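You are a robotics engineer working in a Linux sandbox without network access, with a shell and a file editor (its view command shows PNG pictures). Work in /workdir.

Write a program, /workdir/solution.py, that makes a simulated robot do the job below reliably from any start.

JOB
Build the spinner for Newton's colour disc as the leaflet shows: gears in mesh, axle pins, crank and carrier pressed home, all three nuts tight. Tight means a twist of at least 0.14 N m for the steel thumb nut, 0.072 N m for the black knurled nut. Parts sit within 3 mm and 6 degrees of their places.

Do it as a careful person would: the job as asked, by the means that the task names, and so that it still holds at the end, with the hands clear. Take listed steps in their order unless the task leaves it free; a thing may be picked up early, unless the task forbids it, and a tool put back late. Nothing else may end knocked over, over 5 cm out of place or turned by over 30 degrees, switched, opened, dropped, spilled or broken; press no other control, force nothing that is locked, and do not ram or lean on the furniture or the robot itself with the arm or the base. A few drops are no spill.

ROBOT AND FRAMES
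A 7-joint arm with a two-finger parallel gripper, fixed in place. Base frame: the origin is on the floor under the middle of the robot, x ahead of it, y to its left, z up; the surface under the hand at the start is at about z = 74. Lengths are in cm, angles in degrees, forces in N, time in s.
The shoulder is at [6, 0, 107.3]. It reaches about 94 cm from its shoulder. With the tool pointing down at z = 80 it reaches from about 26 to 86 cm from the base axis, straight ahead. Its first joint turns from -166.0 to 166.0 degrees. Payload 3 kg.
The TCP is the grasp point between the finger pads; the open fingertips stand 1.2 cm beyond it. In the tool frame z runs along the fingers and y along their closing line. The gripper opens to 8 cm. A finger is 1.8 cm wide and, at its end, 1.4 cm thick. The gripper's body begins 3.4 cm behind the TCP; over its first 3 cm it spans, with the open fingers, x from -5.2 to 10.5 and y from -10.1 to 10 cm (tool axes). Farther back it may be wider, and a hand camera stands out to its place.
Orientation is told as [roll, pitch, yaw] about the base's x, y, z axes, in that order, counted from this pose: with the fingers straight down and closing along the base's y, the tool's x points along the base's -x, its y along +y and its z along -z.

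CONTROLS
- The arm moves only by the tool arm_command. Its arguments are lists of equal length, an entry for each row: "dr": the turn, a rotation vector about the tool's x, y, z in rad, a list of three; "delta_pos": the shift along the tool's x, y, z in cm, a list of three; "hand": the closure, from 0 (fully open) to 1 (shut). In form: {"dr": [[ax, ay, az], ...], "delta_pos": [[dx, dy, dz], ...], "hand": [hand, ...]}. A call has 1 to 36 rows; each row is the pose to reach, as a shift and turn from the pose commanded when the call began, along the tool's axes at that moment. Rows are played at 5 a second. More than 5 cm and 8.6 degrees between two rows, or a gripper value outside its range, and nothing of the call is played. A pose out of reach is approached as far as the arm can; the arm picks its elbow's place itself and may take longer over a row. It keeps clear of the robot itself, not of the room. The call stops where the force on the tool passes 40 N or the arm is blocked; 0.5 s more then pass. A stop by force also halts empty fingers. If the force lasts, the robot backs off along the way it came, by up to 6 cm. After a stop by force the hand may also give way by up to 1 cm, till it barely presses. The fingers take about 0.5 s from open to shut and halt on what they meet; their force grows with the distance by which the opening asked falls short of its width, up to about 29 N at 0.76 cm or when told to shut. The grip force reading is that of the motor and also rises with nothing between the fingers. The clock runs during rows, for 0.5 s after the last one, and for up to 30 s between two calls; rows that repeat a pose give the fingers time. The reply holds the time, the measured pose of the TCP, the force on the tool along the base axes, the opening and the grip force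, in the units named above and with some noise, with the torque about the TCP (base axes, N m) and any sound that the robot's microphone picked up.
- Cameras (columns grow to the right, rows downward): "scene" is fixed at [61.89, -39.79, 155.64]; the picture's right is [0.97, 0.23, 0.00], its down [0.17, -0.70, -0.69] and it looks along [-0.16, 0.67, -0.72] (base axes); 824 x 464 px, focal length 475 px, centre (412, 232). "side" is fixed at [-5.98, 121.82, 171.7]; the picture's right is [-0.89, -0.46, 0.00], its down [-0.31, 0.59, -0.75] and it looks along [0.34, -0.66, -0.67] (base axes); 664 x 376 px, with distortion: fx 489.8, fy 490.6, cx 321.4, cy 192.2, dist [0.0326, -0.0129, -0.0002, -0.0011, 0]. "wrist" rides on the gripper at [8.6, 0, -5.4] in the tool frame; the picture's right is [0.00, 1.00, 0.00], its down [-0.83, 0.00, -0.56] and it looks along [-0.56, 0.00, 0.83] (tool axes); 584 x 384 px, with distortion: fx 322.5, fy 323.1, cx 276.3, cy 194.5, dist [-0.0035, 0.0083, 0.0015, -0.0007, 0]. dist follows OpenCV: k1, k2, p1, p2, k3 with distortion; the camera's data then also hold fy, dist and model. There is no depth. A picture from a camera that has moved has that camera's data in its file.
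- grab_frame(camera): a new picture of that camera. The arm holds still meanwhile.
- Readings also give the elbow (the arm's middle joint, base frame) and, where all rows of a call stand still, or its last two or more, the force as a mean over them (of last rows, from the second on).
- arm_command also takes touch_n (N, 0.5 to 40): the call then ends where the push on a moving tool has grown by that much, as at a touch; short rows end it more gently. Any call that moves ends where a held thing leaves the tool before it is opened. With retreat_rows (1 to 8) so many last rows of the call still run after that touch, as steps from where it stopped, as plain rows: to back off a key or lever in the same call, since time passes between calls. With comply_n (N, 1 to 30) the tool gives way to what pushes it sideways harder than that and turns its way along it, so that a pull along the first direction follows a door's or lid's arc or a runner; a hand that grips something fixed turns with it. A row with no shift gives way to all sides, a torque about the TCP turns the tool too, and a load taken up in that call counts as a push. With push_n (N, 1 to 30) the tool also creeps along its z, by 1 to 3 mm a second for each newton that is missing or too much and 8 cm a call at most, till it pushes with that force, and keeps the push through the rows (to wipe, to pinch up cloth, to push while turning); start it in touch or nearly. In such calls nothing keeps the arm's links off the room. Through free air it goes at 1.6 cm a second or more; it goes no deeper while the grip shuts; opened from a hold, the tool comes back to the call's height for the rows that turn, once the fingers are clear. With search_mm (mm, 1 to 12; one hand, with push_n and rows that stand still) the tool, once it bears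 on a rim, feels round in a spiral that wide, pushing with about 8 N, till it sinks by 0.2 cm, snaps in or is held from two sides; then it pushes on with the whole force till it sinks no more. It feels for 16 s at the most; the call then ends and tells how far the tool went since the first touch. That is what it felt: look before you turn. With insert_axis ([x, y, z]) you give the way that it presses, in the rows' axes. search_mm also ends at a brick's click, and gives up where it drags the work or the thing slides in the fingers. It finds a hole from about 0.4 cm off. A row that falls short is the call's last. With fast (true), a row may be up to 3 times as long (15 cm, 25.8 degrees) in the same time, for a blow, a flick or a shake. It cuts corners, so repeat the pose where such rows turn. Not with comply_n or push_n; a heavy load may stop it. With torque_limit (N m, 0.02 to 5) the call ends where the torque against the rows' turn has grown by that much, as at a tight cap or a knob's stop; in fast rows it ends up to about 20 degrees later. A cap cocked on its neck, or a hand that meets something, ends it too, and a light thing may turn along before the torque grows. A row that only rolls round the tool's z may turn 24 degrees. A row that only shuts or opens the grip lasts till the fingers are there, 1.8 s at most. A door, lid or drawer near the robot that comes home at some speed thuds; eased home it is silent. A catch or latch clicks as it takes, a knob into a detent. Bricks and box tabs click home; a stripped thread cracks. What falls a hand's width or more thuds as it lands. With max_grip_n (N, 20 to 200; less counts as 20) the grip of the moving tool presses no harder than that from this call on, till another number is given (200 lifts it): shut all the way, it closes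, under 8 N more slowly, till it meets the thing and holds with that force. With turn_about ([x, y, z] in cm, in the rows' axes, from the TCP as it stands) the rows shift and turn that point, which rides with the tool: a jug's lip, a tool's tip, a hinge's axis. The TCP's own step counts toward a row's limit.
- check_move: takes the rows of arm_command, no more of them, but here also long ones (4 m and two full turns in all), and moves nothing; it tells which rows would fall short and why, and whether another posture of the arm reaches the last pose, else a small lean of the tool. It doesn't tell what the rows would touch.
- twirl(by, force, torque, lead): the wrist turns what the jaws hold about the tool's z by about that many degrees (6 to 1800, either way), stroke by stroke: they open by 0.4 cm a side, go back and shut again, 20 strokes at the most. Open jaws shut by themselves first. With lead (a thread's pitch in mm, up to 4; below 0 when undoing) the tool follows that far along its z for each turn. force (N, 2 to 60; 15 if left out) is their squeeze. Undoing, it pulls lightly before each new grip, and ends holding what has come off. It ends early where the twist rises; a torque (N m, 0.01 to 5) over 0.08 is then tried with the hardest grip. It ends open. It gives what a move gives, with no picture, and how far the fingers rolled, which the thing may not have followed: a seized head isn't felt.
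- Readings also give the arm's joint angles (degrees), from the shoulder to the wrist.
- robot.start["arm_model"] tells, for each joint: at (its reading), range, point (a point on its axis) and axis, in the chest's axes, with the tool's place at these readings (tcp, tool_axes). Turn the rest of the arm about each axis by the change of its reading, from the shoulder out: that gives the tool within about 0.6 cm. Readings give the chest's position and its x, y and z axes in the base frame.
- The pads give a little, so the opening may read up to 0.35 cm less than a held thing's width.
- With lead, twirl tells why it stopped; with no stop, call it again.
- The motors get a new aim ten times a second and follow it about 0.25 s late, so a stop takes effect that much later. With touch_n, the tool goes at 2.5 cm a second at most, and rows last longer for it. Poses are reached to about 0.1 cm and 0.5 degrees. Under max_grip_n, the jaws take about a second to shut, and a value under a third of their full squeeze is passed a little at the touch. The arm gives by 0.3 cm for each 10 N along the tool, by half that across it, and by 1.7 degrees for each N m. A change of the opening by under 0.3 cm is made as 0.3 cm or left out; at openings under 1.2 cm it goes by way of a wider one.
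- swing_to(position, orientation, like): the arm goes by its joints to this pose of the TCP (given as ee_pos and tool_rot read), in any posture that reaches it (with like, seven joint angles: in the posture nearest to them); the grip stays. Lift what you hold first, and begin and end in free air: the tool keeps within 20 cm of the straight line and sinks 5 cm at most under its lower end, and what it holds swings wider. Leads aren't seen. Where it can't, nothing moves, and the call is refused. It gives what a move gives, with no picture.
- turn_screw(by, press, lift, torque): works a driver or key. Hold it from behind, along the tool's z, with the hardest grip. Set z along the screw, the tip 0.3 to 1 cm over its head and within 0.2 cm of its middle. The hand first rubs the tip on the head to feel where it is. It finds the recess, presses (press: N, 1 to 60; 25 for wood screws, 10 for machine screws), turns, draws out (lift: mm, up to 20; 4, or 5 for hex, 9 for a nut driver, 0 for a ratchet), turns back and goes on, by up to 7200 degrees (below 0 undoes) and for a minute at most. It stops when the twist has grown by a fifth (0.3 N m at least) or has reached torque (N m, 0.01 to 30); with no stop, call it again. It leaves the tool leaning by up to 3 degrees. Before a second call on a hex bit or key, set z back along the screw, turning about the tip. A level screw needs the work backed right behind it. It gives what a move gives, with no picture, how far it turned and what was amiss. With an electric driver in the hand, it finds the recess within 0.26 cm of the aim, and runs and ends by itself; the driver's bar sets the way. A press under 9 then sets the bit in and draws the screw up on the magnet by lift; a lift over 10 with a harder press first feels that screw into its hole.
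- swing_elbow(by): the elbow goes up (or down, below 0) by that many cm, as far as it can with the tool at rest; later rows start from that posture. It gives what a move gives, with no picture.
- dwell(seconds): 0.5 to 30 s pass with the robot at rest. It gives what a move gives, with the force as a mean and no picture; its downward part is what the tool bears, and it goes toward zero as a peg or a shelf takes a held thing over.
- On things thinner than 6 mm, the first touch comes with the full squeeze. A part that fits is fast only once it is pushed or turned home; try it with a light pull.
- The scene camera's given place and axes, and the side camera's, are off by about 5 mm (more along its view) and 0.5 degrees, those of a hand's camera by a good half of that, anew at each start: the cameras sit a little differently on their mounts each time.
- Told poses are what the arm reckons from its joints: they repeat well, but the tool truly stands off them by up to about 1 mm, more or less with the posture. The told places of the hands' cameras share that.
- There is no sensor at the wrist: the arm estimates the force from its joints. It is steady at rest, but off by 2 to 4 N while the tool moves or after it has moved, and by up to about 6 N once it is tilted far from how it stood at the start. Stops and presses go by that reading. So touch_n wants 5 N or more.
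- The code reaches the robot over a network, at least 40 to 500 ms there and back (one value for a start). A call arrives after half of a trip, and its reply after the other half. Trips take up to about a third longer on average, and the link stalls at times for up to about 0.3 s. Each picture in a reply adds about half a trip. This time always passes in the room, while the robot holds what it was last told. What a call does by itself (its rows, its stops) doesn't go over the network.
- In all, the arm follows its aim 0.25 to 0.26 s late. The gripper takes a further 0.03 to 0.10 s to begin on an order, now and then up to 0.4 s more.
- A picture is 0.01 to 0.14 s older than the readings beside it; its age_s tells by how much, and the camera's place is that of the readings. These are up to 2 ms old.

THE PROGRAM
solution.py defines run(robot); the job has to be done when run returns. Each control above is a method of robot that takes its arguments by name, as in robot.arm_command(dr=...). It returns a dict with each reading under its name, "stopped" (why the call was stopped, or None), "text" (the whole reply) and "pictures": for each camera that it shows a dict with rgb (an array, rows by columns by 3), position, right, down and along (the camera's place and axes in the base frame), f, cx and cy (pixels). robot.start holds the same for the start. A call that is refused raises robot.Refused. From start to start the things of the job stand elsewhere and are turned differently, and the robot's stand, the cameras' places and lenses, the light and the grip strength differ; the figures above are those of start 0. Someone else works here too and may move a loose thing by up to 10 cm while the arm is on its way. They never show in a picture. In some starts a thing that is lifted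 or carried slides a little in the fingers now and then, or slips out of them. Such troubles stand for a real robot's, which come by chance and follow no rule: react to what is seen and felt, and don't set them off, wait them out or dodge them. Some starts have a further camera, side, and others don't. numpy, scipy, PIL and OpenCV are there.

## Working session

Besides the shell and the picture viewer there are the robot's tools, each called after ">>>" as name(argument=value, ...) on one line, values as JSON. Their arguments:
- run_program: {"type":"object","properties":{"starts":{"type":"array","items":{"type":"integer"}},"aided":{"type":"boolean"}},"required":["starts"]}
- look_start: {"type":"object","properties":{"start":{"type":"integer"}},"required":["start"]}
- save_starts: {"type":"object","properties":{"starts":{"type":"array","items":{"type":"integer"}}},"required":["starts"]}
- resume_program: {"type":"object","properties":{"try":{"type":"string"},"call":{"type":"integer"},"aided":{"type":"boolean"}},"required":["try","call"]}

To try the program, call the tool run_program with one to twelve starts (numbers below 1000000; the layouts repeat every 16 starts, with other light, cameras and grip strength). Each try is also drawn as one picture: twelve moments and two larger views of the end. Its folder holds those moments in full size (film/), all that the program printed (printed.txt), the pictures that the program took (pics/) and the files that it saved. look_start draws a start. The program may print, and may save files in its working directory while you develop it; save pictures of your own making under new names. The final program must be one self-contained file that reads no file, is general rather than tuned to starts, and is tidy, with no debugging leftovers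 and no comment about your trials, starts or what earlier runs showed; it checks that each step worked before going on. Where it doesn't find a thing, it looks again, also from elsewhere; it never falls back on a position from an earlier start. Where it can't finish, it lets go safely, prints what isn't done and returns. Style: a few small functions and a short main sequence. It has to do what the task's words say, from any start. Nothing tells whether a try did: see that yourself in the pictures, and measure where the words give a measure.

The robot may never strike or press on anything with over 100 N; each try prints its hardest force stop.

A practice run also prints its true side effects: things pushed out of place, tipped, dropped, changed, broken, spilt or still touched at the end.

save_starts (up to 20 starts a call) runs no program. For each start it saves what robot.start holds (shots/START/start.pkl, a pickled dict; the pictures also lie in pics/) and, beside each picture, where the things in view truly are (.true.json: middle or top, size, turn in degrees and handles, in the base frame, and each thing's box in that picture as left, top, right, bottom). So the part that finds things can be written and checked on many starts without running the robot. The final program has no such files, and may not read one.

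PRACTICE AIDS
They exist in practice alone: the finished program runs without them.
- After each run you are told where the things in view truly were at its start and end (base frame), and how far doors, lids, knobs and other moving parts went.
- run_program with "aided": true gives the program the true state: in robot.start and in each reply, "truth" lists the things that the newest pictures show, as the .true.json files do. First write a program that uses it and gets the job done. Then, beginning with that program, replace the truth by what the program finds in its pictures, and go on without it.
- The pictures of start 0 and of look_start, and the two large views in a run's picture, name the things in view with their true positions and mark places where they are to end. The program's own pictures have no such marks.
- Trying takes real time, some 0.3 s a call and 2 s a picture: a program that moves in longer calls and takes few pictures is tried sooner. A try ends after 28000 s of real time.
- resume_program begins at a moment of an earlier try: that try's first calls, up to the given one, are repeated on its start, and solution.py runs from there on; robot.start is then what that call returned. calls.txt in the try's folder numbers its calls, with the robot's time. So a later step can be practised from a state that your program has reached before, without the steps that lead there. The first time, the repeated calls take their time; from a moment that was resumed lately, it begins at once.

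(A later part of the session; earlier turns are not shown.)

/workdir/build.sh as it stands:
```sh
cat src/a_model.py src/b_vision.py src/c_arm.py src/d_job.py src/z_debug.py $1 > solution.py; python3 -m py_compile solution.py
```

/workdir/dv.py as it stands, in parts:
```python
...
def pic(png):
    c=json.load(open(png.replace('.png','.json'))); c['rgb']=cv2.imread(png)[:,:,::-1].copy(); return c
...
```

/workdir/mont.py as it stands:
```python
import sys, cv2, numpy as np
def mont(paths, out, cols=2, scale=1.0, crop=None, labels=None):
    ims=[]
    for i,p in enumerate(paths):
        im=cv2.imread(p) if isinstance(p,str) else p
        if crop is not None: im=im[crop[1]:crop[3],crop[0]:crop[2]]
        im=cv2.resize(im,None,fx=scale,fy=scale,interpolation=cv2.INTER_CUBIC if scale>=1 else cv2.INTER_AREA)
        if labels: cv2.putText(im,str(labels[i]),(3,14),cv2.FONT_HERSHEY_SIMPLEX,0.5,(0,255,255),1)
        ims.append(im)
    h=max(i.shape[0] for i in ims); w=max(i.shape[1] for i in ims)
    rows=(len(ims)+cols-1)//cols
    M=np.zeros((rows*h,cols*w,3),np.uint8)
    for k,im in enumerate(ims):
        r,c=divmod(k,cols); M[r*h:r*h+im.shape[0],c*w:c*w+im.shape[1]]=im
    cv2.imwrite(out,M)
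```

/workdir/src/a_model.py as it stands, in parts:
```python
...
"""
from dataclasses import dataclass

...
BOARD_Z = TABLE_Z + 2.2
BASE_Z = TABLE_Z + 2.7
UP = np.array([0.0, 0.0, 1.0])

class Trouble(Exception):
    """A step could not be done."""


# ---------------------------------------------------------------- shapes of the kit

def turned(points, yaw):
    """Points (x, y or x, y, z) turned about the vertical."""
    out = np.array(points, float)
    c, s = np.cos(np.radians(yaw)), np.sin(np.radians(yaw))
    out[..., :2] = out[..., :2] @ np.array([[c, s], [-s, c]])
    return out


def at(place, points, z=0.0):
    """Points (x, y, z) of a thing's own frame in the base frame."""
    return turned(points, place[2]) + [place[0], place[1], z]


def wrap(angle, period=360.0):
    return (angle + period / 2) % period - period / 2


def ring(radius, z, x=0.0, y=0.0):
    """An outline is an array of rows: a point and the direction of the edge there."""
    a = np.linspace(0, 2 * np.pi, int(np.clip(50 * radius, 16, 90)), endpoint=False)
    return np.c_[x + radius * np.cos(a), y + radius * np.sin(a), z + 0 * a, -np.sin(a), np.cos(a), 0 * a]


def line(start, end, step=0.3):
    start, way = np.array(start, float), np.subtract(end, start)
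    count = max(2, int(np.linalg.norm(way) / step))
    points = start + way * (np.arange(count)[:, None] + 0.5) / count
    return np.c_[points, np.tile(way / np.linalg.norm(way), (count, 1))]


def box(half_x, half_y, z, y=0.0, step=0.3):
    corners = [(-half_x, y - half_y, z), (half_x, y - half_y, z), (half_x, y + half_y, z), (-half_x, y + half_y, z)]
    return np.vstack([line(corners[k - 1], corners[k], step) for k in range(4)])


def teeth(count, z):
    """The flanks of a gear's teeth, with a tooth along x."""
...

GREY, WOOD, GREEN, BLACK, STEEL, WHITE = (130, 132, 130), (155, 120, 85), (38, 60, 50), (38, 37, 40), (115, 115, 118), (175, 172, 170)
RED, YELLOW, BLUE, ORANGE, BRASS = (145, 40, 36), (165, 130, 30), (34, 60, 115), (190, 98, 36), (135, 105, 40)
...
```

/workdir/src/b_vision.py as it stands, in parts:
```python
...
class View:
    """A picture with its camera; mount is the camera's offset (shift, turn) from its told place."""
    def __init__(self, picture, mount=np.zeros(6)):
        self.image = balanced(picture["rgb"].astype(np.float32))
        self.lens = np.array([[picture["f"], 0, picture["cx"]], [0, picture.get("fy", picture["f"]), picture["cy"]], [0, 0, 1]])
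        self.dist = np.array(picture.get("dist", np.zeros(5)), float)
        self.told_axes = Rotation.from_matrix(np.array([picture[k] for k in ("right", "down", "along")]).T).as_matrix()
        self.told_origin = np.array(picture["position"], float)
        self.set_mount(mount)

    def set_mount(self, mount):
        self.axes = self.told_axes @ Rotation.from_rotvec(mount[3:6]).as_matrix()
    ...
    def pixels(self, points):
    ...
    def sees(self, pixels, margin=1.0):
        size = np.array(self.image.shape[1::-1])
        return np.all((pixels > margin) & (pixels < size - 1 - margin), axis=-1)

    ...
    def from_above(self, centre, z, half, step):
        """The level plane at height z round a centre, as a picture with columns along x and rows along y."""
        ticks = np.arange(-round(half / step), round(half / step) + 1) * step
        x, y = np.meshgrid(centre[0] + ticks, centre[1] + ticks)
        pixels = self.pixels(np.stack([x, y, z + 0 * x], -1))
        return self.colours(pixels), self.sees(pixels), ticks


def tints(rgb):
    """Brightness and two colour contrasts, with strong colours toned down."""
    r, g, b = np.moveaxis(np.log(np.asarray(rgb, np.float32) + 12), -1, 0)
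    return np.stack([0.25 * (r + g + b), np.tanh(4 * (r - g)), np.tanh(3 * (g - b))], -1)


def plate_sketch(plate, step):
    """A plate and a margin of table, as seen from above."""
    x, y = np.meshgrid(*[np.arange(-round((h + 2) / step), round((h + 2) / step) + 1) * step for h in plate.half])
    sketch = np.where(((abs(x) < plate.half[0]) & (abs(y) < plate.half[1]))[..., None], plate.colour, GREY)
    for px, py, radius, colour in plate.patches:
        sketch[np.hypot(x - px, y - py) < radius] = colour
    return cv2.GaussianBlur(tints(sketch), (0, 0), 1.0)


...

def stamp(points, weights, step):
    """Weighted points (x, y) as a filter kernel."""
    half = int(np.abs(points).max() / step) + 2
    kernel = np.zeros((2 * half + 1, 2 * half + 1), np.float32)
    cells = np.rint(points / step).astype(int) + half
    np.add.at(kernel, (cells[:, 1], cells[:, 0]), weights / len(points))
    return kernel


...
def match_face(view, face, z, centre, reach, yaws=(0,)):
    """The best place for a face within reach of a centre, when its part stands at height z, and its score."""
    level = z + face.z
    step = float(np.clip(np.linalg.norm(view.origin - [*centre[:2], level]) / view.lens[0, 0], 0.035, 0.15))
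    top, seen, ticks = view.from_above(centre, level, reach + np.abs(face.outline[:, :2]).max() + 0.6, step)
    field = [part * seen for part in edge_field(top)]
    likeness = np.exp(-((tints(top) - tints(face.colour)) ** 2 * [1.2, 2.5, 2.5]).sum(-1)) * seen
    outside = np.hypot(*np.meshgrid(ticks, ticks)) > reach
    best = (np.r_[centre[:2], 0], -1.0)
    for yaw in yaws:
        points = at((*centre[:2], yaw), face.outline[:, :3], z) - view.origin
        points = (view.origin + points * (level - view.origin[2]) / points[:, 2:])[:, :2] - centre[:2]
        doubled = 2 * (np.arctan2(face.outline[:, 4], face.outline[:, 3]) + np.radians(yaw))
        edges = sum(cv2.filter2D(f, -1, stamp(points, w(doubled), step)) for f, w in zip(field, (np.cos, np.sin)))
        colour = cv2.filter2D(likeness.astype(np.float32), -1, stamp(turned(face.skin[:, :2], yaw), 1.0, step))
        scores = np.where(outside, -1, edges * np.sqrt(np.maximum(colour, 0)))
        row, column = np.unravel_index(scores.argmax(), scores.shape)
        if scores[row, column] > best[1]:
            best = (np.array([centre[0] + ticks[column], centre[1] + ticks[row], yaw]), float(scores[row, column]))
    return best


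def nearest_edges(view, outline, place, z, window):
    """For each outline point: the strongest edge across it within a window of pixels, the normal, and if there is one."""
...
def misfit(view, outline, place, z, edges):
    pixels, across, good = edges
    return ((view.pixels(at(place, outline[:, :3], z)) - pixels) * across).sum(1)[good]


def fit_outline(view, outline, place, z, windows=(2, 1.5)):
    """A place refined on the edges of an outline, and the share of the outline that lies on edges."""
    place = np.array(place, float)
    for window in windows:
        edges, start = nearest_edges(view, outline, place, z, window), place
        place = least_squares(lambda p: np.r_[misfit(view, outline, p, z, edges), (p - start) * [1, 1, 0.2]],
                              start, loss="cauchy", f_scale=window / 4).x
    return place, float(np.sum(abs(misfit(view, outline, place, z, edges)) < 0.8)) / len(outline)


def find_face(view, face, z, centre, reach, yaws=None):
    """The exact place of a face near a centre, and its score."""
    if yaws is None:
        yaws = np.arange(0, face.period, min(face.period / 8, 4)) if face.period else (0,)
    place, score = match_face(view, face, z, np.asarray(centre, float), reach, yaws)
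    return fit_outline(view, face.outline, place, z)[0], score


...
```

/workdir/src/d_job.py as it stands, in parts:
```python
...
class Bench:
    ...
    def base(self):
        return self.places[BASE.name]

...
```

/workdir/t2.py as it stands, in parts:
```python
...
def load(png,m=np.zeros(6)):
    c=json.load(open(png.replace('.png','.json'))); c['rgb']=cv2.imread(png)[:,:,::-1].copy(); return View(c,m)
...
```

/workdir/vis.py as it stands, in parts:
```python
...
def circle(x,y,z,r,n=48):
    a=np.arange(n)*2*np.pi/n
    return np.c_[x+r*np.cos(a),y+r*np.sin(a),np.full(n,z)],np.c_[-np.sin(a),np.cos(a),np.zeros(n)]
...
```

View /workdir/v/m.png

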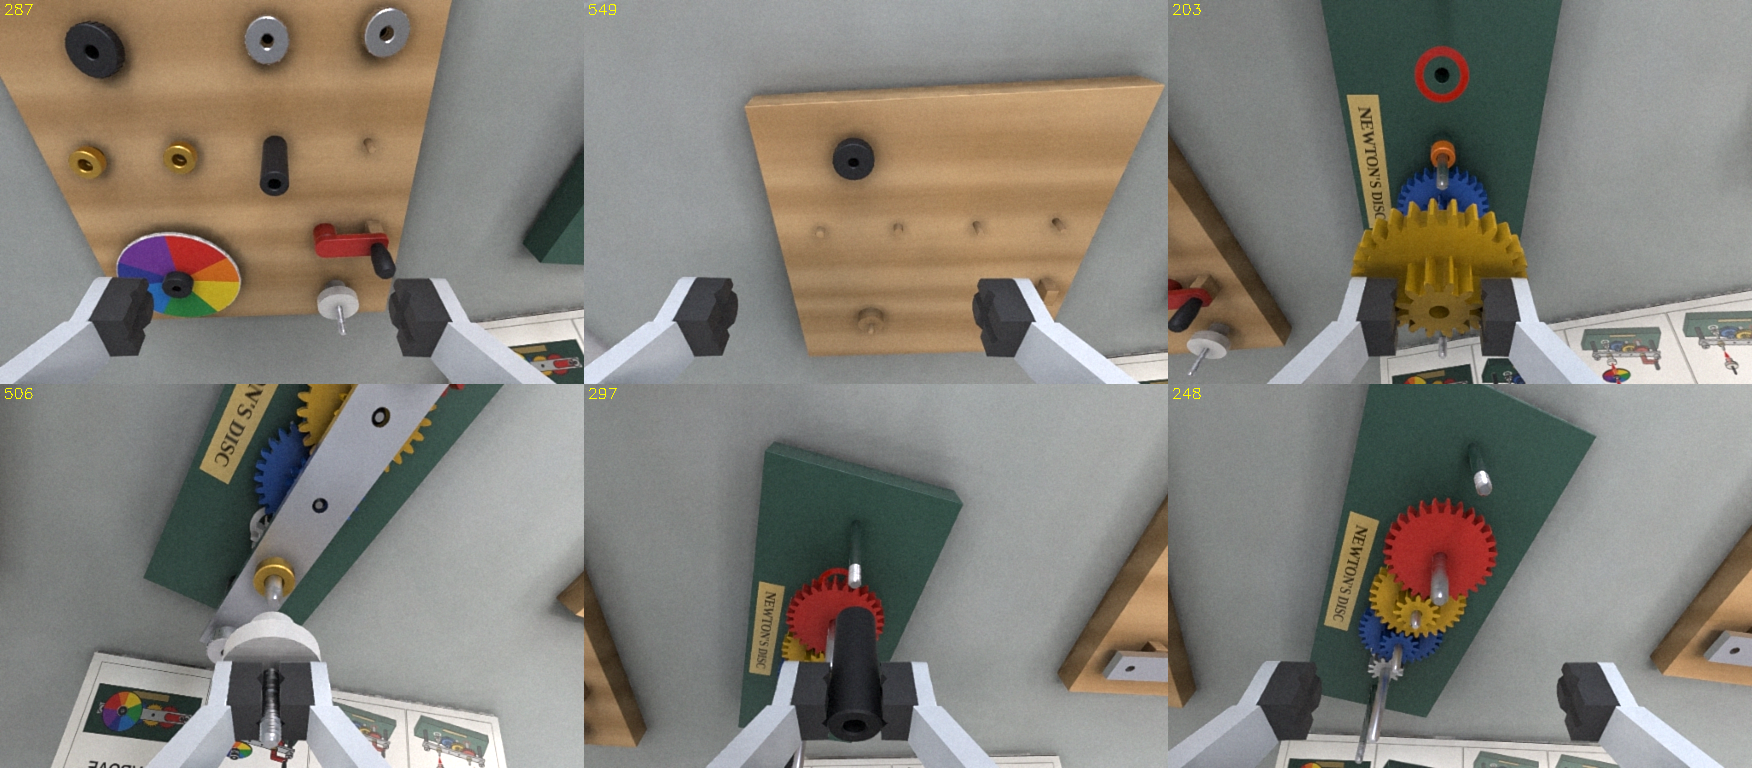

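```bash
cd /workdir && cp -r src src_v1 && python3 - <<'E'
p='src/a_model.py'; s=open(p).read()
a=s.index('GREY, WOOD')
s=s[:a]+'''GREY, WOOD, GREEN = (130, 132, 130), (155, 120, 85), (38, 60, 50)
BLACK, STEEL, WHITE, BRASS = (38, 37, 40), (115, 115, 118), (175, 172, 170), (135, 105, 40)
RED, ORANGE, YELLOW, BLUE = (145, 40, 36), (190, 98, 36), (165, 130, 30), (34, 60, 115)
STUD_X, SPINDLE_X, PIN_X = 11.0, 6.06, 2.02


@dataclass
class Face:
    """A level face to look for: its height, outline, points that show its colour, and the turn after which it repeats."""
    z: float
    outline: np.ndarray
    skin: np.ndarray
    colour: tuple
    period: float = 0.0


def round_face(z, radius, bore, colour):
    outline = np.vstack([ring(radius, z), ring(bore, z)]) if bore else ring(radius, z)
    return Face(z, outline, ring((radius + max(bore, 0.3)) / 2, z), colour)


def gear_face(count, z, colour):
    return Face(z, teeth(count, z), ring(0.1 * count - 0.45, z), colour, 360 / count)


def bridge_face(z):
    holes = [ring(r, z, side * x) for side in (-1, 1) for x, r in ((PIN_X, 0.32), (SPINDLE_X, 0.63), (STUD_X, 0.33))]
    skin = np.vstack([line((-12, y, z), (12, y, z), 1.0) for y in (-1, 1)])
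    return Face(z, np.vstack([box(12.3, 1.4, z)] + holes), skin, STEEL, 180)


def crank_face(z):
    nose = ring(0.88, z)
    sides = [line((-3.6, y, z), (0, y, z), 0.2) for y in (-0.88, 0.88)]
    return Face(z, np.vstack([nose[nose[:, 0] > 0]] + sides), line((-2.2, 0, z), (0.5, 0, z)), RED, 360)


def disc_face(z):
    hub = round_face(z, 1.15, 0.3, BLACK)
    return Face(z, np.vstack([hub.outline, ring(4.9, z - 0.87)]), hub.skin, BLACK)


@dataclass(eq=False)
class Plate:
    """A board or the base."""
    name: str
    half: tuple         # half its length and width
    z: float            # its top in the base frame
    colour: tuple
    handles: list       # the studs or pegs (x, y, width, height of the TCP) by which it can be slid
    marks: tuple = ()   # outlines printed on it
    patches: tuple = ()  # and their colours (x, y, radius, colour)

    @property
    def face(self):
        skin = box(self.half[0] - 0.6, self.half[1] - 0.3, 0, step=1.0)
        return Face(0, np.vstack([box(*self.half, 0, step=0.5), *self.marks]), skin, self.colour)


BASE = Plate("base", (14, 6), BASE_Z, GREEN, [(-STUD_X, 0, 0.6, 3.7), (STUD_X, 0, 0.6, 3.7)],
             (box(5.0, 0.91, 0, y=-4.59, step=0.2), *(ring(r, 0, x) for x in (-SPINDLE_X, SPINDLE_X) for r in (1.03, 1.52))),
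             ((-SPINDLE_X, 0, 1.4, RED), (SPINDLE_X, 0, 1.4, WHITE), *((x, -4.6, 0.9, (160, 135, 80)) for x in np.arange(-4, 4.1, 0.5))))
GEAR_BOARD = Plate("gear board", (13, 14), BOARD_Z, WOOD, [(0, -2, 1.8, 1.45)])
NUT_BOARD = Plate("nut board", (12.5, 14), BOARD_Z, WOOD, [(-3, -4, 0.5, 1.45)])
PLATES = [BASE, GEAR_BOARD, NUT_BOARD]
STUDS = [(-STUD_X, 0.3, 0, 6.6), (STUD_X, 0.3, 0, 6.6)]


@dataclass(eq=False)
class Part:
    name: str
    board: Plate
    home: tuple         # its place on the board
    face: Face
    bulk: list          # the upright cylinders (x, radius, bottom, top) that it fills
    width: float        # where it is gripped
    grip_z: float       # the height of the TCP in the grip
    seat: tuple         # its place along the base, and how much higher it sits there than on the board
    travel: float       # the way from first touch to seat


def gear(name, home, colour, seat, travel):
    return Part(name, GEAR_BOARD, home, gear_face(28, 1.6, colour), [(0, 3, 0.8, 1.6), (0, 1.4, 1.6, 2.7)], 2.65, 2.97, seat, travel)


def spindle(name, home, face, radius, grip_z, seat):
    bulk = [(0, 0.4, -1.7, 0), (0, 0.7, 0, face.z - 0.85), (0, radius, face.z - 0.85, face.z), (0, 0.4, face.z, 7.6)]
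    return Part(name, GEAR_BOARD, home, face, bulk, 0.8, grip_z, (seat, 0), 1.7)


PINS = [Part("axle pin", GEAR_BOARD, (x, -10.5), round_face(1.2, 0.7, 0, STEEL),
             [(0, 0.3, -1.6, 0), (0, 0.7, 0, 1.2), (0, 0.3, 1.2, 5.15)], 0.6, 2.55, (seat, 0), 1.6)
        for x, seat in ((-3.5, PIN_X), (-9.5, -PIN_X))]
DISC_SPINDLE = spindle("disc spindle", (9, -10.5), gear_face(12, 2.05, WHITE), 1.4, 4.7, SPINDLE_X)
SPACER = Part("spacer", GEAR_BOARD, (2.5, -10.5), round_face(0.95, 0.7, 0.33, ORANGE), [(0, 0.7, 0, 1)], 1.4, 1.4, (-PIN_X, 1.2), 3.95)
BLUE_GEAR = gear("blue gear", (8.5, -3), BLUE, (PIN_X, 0.4), 3.95)
YELLOW_GEAR = gear("yellow gear", (0, -2), YELLOW, (-PIN_X, 1.4), 2.95)
CRANK_SPINDLE = spindle("crank spindle", (-8.5, -3), gear_face(28, 3.95, RED), 3.0, 5.4, -SPINDLE_X)
PILLARS = [Part("pillar", NUT_BOARD, (x, -4), round_face(4.6, 0.8, 0.33, BLACK), [(0, 0.8, 0, 4.6)], 1.6, 3.7, (seat, 0), 6.6)
           for x, seat in ((-9, STUD_X), (-3, -STUD_X))]
BRIDGE = Part("bridge", GEAR_BOARD, (0, 8.5), bridge_face(1.6), [(x, 1.5, 1.0, 1.6) for x in np.linspace(-11, 11, 15)],
              2.8, 1.6, (0, 3.6), 3.0)
BUSHES = [Part("bush", NUT_BOARD, (x, -4), round_face(1.35, 1.0, 0.41, BRASS), [(0, 0.6, 0, 0.55), (0, 1, 0.55, 1.35)],
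               2.0, 1.92, (seat, 4.65), 2.95) for x, seat in ((3, SPINDLE_X), (9, -SPINDLE_X))]
THUMB_NUTS = [Part("thumb nut", NUT_BOARD, (x, -10.5), round_face(1.38, 1.1, 0.32, STEEL), [(0, 1.1, 0, 1.4)],
                   2.2, 1.5, (seat, 5.2), 1.4) for x, seat in ((-9, STUD_X), (-3, -STUD_X))]
CRANK = Part("crank", NUT_BOARD, (-6.47, 3.44), crank_face(2.05),
             [(0, 0.9, 0, 2.05), (-1.8, 0.9, 1.3, 2.05), (-3.5, 0.8, 1.3, 4.5)], 1.8, 2.0, (-SPINDLE_X, 6.2), 1.4)
CARRIER = Part("carrier", NUT_BOARD, (-7.5, 9.8), round_face(2.2, 1.7, 0, WHITE),
               [(0, 0.9, 0, 1.6), (0, 1.7, 1.6, 2.2), (0, 0.3, 2.2, 4.7)], 0.55, 3.55, (SPINDLE_X, 6.2), 1.4)
DISC = Part("colour disc", NUT_BOARD, (5.5, 7), disc_face(2.18), [(0, 5, 1.0, 1.3), (0, 1.15, 1.3, 2.2)],
            2.3, 2.65, (SPINDLE_X, 7.4), 2.5)
BLACK_NUT = Part("black nut", NUT_BOARD, (6, -10.5), round_face(1.38, 1.3, 0.32, BLACK), [(0, 1.3, 0, 1.4)],
                 2.6, 1.5, (SPINDLE_X, 9.6), 1.3)
PARTS = [*PINS, DISC_SPINDLE, SPACER, BLUE_GEAR, YELLOW_GEAR, CRANK_SPINDLE, *PILLARS, BRIDGE, *BUSHES, *THUMB_NUTS,
         CRANK, CARRIER, DISC, BLACK_NUT]
MATES = {BLUE_GEAR: (DISC_SPINDLE, DISC_SPINDLE.face), YELLOW_GEAR: (BLUE_GEAR, gear_face(12, 2.7, BLUE)),
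         CRANK_SPINDLE: (YELLOW_GEAR, gear_face(12, 2.7, YELLOW))}


def solids(bulk, place, z):
    """For each cylinder of a thing at its place, points on its rims, wall and top."""
    return [np.vstack([at(place, ring(r, height, x)[::3, :3], z)
                       for r, height in [(radius / 2, top)] + [(radius, h) for h in np.linspace(bottom, top, 6)]])
            for x, radius, bottom, top in bulk]
'''
s=s.replace("from dataclasses import dataclass","import copy\nimport itertools\nfrom dataclasses import dataclass")
open(p,'w').write(s)

p='src/b_vision.py'; s=open(p).read()
s=s.replace('''        self.set_mount(mount)

    def set_mount''','''        self.clear = np.ones(self.image.shape[:2], np.uint8)
        self.set_mount(mount)

    def behind(self, bodies):
        """The same view, without what these convex bodies hide."""
        view = copy.copy(self)
        view.clear = self.clear.copy()
        for points in bodies:
            hull = cv2.convexHull(self.pixels(points).astype(np.int32))
            cv2.fillConvexPoly(view.clear, hull, 0)
            cv2.polylines(view.clear, [hull], True, 0, 7)
        return view

    def set_mount''')
s=s.replace('''        return np.all((pixels > margin) & (pixels < size - 1 - margin), axis=-1)''','''        column, row = np.moveaxis(np.clip(pixels, 0, size - 1).astype(int), -1, 0)
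        return np.all((pixels > margin) & (pixels < size - 1 - margin), axis=-1) & (self.clear[row, column] > 0)

    def share(self, outline, place, z):
        """How much of an outline is in sight."""
        return self.sees(self.pixels(at(place, outline[:, :3], z))).mean()''')
a=s.index('def plate_sketch'); b=s.index('def stamp')
s=s[:a]+'''def plate_sketch(plate, patches, step):
    """A plate with patches of colour (x, y, radius, colour) and a margin of table, as seen from above."""
    x, y = np.meshgrid(*[np.arange(-round((h + 2) / step), round((h + 2) / step) + 1) * step for h in plate.half])
    sketch = np.where(((abs(x) < plate.half[0]) & (abs(y) < plate.half[1]))[..., None], plate.colour, GREY)
    for px, py, radius, colour in patches:
        sketch[np.hypot(x - px, y - py) < radius] = colour
    return cv2.GaussianBlur(tints(sketch), (0, 0), 1.0)


def spot_plate(view, plate, patches, centre, half, yaws=range(0, 360, 5), step=0.6):
    """The rough place of a plate in a view, and how well it matches (0 to 1)."""
    top, seen, _ = view.from_above(centre, plate.z, half, step / 2)
    top[~seen] = np.median(view.image, axis=(0, 1))
    top = cv2.GaussianBlur(tints(top), (0, 0), 1.5)[::2, ::2]
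    sketch, middle = plate_sketch(plate, patches, step), (len(top) - 1) / 2
    best = (np.r_[centre[:2], 0], 0.0)
    for yaw in yaws:
        level = cv2.warpAffine(top, cv2.getRotationMatrix2D((middle, middle), float(yaw), 1), top.shape[:2])
        _, score, _, corner = cv2.minMaxLoc(cv2.matchTemplate(level, sketch, cv2.TM_CCOEFF_NORMED))
        if score > best[1]:
            offset = (corner + (np.array(sketch.shape[1::-1]) - 1) / 2 - middle) * step
            best = (np.r_[centre[:2] + turned(offset, yaw), yaw], score)
    return best


'''+s[b:]
s=s.replace('''        scores = np.where(outside, -1, edges * np.sqrt(np.maximum(colour, 0)))
''','''        in_sight = [max(view.share(points, (*centre[:2], yaw), z), 0.4) for points in (face.outline, face.skin)]
        scores = np.where(outside, -1, edges / in_sight[0] * np.sqrt(np.clip(colour / in_sight[1], 0, 1)))
''')
s=s.replace('''"""A place refined on the edges of an outline, and the share of the outline that lies on edges."""''','''"""A place refined on the edges of an outline, and the share of what is in sight of it that lies on edges."""''')
s=s.replace('''    return place, float(np.sum(abs(misfit(view, outline, place, z, edges)) < 0.8)) / len(outline)''','''    hits = np.sum(abs(misfit(view, outline, place, z, edges)) < 0.8)
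    return place, float(hits / len(outline) / max(view.share(outline, place, z), 0.2))''')
a=s.index('def find_face')
s=s[:a]+'''def yaws_of(face, yaw, spread):
    """The turns to try for a face: all for a gear, else those within a spread of the expected one."""
    if face.period > 90:
        return yaw + np.arange(-spread, spread + 0.1)
    return yaw + (np.arange(-4, 4) * face.period / 8 if face.period else np.zeros(1))


def find_face(view, face, z, place, reach, spread=8):
    """The exact place of a face near an expected one, and its score."""
    found, score = match_face(view, face, z, place, reach, yaws_of(face, place[2], spread))
    return fit_outline(view, face.outline, found, z)[0], score


def find_rise(view, face, z, place, rises):
    """How much higher than expected a face stands at its place; with its exact place there, and its score."""
    tries = [match_face(view, face, z + rise, place, 0.13, yaws_of(face, place[2], 2)) + (rise,) for rise in rises]
    found, score, rise = max(tries, key=lambda t: t[1])
    return rise, fit_outline(view, face.outline, found, z + rise)[0], score


def find_plate(view, plate, place, reach, turn):
    """The exact place of a plate within a reach and a turn of an expected one, and the share of its outline found."""
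    if reach:
        place = match_face(view, plate.face, plate.z, place, reach, place[2] + np.arange(-turn, turn + 0.1, 0.5))[0]
    return fit_outline(view, plate.face.outline, place, plate.z, (3, 2, 1.5))


def fit_mount(views, place):
    """The hand camera's offset and the base's place that agree best with views of the bare base."""
    outline, guess = BASE.face.outline, np.r_[np.zeros(6), place]
    edges = [nearest_edges(v, outline, find_plate(v, BASE, place, 1.5, 3)[0], BASE_Z, 1.5) for v in views]

    def errors(values):
        for view in views:
            view.set_mount(values[:6])
        return np.concatenate([misfit(v, outline, values[6:], BASE_Z, e) for v, e in zip(views, edges)]
                              + [values[:3] / 0.5, values[3:6] / 0.005])
    for scale in (5, 1, 0.3):
        fit = least_squares(errors, guess, loss="cauchy", f_scale=scale, x_scale="jac")
        guess = fit.x
    return guess[:6], guess[6:], float(np.median(abs(fit.fun)))
'''
open(p,'w').write(s)
E
cat > src/c_arm.py <<'E'


# ---------------------------------------------------------------- moving

FINGERS_DOWN = np.diag([-1.0, 1.0, -1.0])
FINGERTIP = 1.25
STIFFNESS = 25.0            # N for each cm that the arm gives upward
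REACH = 79.0                # from the shoulder, level, with the fingers down
WRIST_TURNS = (-100, 188)   # the hand's yaw against its bearing from the shoulder


def tool_axes(yaw, lean=0.0):
    """The tool's axes; with a lean above 0 the fingers point towards the camera's side."""
    return Rotation.from_euler("xyz", [0, lean, yaw], degrees=True).as_matrix() @ FINGERS_DOWN


def heading(yaw):
    return turned([1.0, 0.0, 0.0], yaw)


def hand_boxes(opening):
    """One half of the hand as boxes in its own axes: finger, body, the block behind it, camera and its bracket."""
    gap = opening / 2
    return np.array([[(-0.9, gap, -0.7), (0.9, gap + 1.4, FINGERTIP)], [(-1.1, gap, -3.5), (1.1, gap + 2.4, -0.7)],
                     [(-2.1, 0, -6), (2.1, 10.2, -3.4)], [(-3, 0, -12), (3, 10.4, -6)], [(-5.2, 0, -8.2), (0, 1.7, -4.7)],
                     [(7.2, 0, -8.5), (10.9, 1.5, -4.8)], [(0, 0, -10), (8, 0.7, -6.5)]])


def clearance(points, tcp, axes, opening):
    """The least distance from points to the hand."""
    boxes, local = hand_boxes(opening), (points - tcp) @ axes
    local[:, 1] = abs(local[:, 1])
    beyond = np.maximum(np.maximum(boxes[:, None, 0] - local, local - boxes[:, None, 1]), 0)
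    return np.linalg.norm(beyond, axis=2).min()


class Arm:
    """The robot's arm, moved by absolute poses: a position, a yaw and a lean."""

    def __init__(self, robot):
        self.robot = robot
        self.shoulder = np.add(robot.start["chest position"], robot.start["arm_model"]["point"][0])
        self.hand = 1 - robot.start["opening"] / 8
        self.mount = np.zeros(6)
        self.read(robot.start)
        self.aim_here()

    def read(self, reply):
        self.reply = reply
        self.position = np.array(reply["ee_pos"], float)
        self.axes = Rotation.from_euler("xyz", reply["tool_rot"], degrees=True).as_matrix() @ FINGERS_DOWN
        self.force = np.array(reply["wrist_force"], float)
        self.opening = reply["opening"]

    def aim_here(self):
        """Takes the measured pose as the commanded one."""
        self.aim, self.aim_axes = self.position.copy(), self.axes.copy()
        _, self.lean, yaw = self.reply["tool_rot"]
        self.yaw = self.unwound(yaw, self.position)

    def distance(self, position):
        return np.hypot(position[0] - self.shoulder[0], position[1] - self.shoulder[1])

    def bearing(self, position):
        return np.degrees(np.arctan2(position[1] - self.shoulder[1], position[0] - self.shoulder[0]))

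    def unwound(self, yaw, position):
        """The same yaw, counted so that the wrist gets there without passing its stop."""
        middle = self.bearing(position) + np.mean(WRIST_TURNS)
        return middle + wrap(yaw - middle)

    def turns_to(self, yaw, position):
        return WRIST_TURNS[0] <= self.unwound(yaw, position) - self.bearing(position) <= WRIST_TURNS[1]

    def play(self, rows, **options):
        """Plays rows (x, y, z, yaw, lean); tells whether they ran to their end."""
        self.read(self.robot.arm_command(
            dr=[Rotation.from_matrix(self.aim_axes.T @ tool_axes(*row[3:])).as_rotvec().tolist() for row in rows],
            delta_pos=[((row[:3] - self.aim) @ self.aim_axes).tolist() for row in rows],
            hand=[self.hand] * len(rows), **options))
        stopped, end = self.reply["stopped"], rows[-1]
        if stopped and "row's line" not in stopped:
            self.aim_here()
            return False
        way = end[:3] - self.aim
        self.aim = self.aim + way * (((self.position - self.aim) @ way) / max(way @ way, 1e-9) if stopped else 1)
        self.aim_axes, (self.yaw, self.lean) = tool_axes(*end[3:]), end[3:]
        if "push_n" in options:
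            self.aim[2] = self.position[2] - self.force[2] / STIFFNESS
        return not stopped

    def rows_to(self, start, position, yaw=None, lean=None, step=4.0):
        """Rows on the straight way from one pose to another, so many cm apart."""
        end = np.r_[position, start[3] if yaw is None else self.unwound(yaw, position), start[4] if lean is None else lean]
        count = int(max(np.linalg.norm(end[:3] - start[:3]) / step, np.linalg.norm(end[3:] - start[3:]) / 7.5)) + 1
        return [start + (end - start) * k / count for k in range(1, count + 1)]

    @property
    def pose(self):
        return np.r_[self.aim, self.yaw, self.lean]

    def follow(self, rows, **options):
        """Plays any number of rows, in calls that turn by less than half a turn."""
        while rows:
            count = len(list(itertools.takewhile(lambda row: abs(row[3] - self.yaw) < 170, rows[:36])))
            if not self.play(rows[:count], **options):
                return False
            rows = rows[count:]
        return True

    def move(self, position, yaw=None, lean=None, step=4.0, **options):
        """Goes straight to a pose; tells whether it got there without a stop."""
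        return self.follow(self.rows_to(self.pose, position, yaw, lean, step), **options)

    def hop(self, position, yaw=None, lean=None, height=0.0):
        """Goes through free air: up to a height, across, and down to a pose."""
        height = max(height, self.aim[2], position[2])
        rows = self.rows_to(self.pose, np.r_[self.aim[:2], height], step=3)
        rows += self.rows_to(rows[-1], np.r_[position[:2], height], yaw, lean)
        rows += self.rows_to(rows[-1], position, step=3)
        if not self.follow(rows):
            raise Mishap("the arm was stopped on its way: " + self.reply["stopped"])
        self.settle(0.25)

    def settle(self, tolerance=0.035):
        """Corrects what friction and earlier contacts leave between the commanded and the measured pose."""
        wanted, axes = self.pose, tool_axes(self.yaw, self.lean)
        for _ in range(4):
            miss = (wanted[:3] - self.position) * [1, 1, 0.5]
            if np.linalg.norm(miss) < tolerance and Rotation.from_matrix(axes @ self.axes.T).magnitude() < 0.004 + tolerance / 30:
                break
            self.aim, self.aim_axes = self.position.copy(), self.axes.copy()
            self.play([wanted])

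    def push(self, force, rows, **options):
        """Presses straight down with a force through some rows."""
        return self.follow(rows, push_n=force, insert_axis=(-UP @ self.aim_axes).tolist(), **options)

    def ease(self):
        """Takes the push off what the hand bears on."""
        if self.position[2] > self.aim[2] + 0.1:
            self.move(np.r_[self.aim[:2], self.position[2]], step=0.5)

    def open_to(self, width):
        """Sets the opening for the next move."""
        self.hand = float(np.clip(1 - width / 8, 0, 1))

    def grip(self, width):
        self.open_to(width)
        self.play([self.pose])

    def look(self):
        """A picture of the hand camera, without what the fingers hide."""
        view = View(self.robot.grab_frame(camera="wrist")["pictures"]["wrist"], self.mount)
        corners = [np.array(list(itertools.product(*finger.T))) for finger in hand_boxes(self.opening)[:2]]
        return view.behind([self.position + (points * [1, side, 1]) @ self.axes.T for points in corners for side in (-1, 1)])
E
python3 - <<'E'
p='/workdir/src/a_model.py'; s=open(p).read()
s=s.replace('''class Trouble(Exception):
    """A step could not be done."""
''','''class Trouble(Exception):
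    """The job can't go on."""


class Mishap(Trouble):
    """A step went wrong and can be tried anew."""
''')
open(p,'w').write(s)
E
```

```text
(no output)
```

```bash
cd /workdir && python3 - <<'E'
import re
p='src/c_arm.py'; s=open(p).read()
s=s.replace('''        if stopped and "row's line" not in stopped:''','''        if stopped and ("row's line" not in stopped or end[3] != self.yaw):''')
s=s.replace('''        if self.position[2] > self.aim[2] + 0.1:
            self.move(np.r_[self.aim[:2], self.position[2]], step=0.5)
''','''        if self.force[2] > 5:
            self.move(self.aim + UP * self.force[2] / STIFFNESS, step=0.5)
            self.aim[2] = self.position[2]
''')
open(p,'w').write(s)
E
echo "" > src/d_job.py; python3 - <<'E'
from dv import *
L=pickle.load(open('layouts.pkl','rb'))
ims=[]
for s in range(16):
    v=View(pic(f'shots/{s}/pics/000_scene.png')); b=L[s]['base']
    top,seen,t=v.from_above(b,74.0,32,0.16)
    im=np.clip(top[:,:,::-1],0,255).astype(np.uint8).copy()
    for x in (-11,11):
        c=(at(b,[x,0,0])[:2]-b[:2]+32)/0.16
        cv2.circle(im,tuple(int(k) for k in c),2,(0,255,255),-1); cv2.circle(im,tuple(int(k) for k in c),int(5/0.16),(0,255,255),1)
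    ims.append(im[::-1].copy()[20:330,60:400])
mont(ims,'v/m.png',4,1.0,labels=list(range(16)))
E
```

```text
(no output)
```

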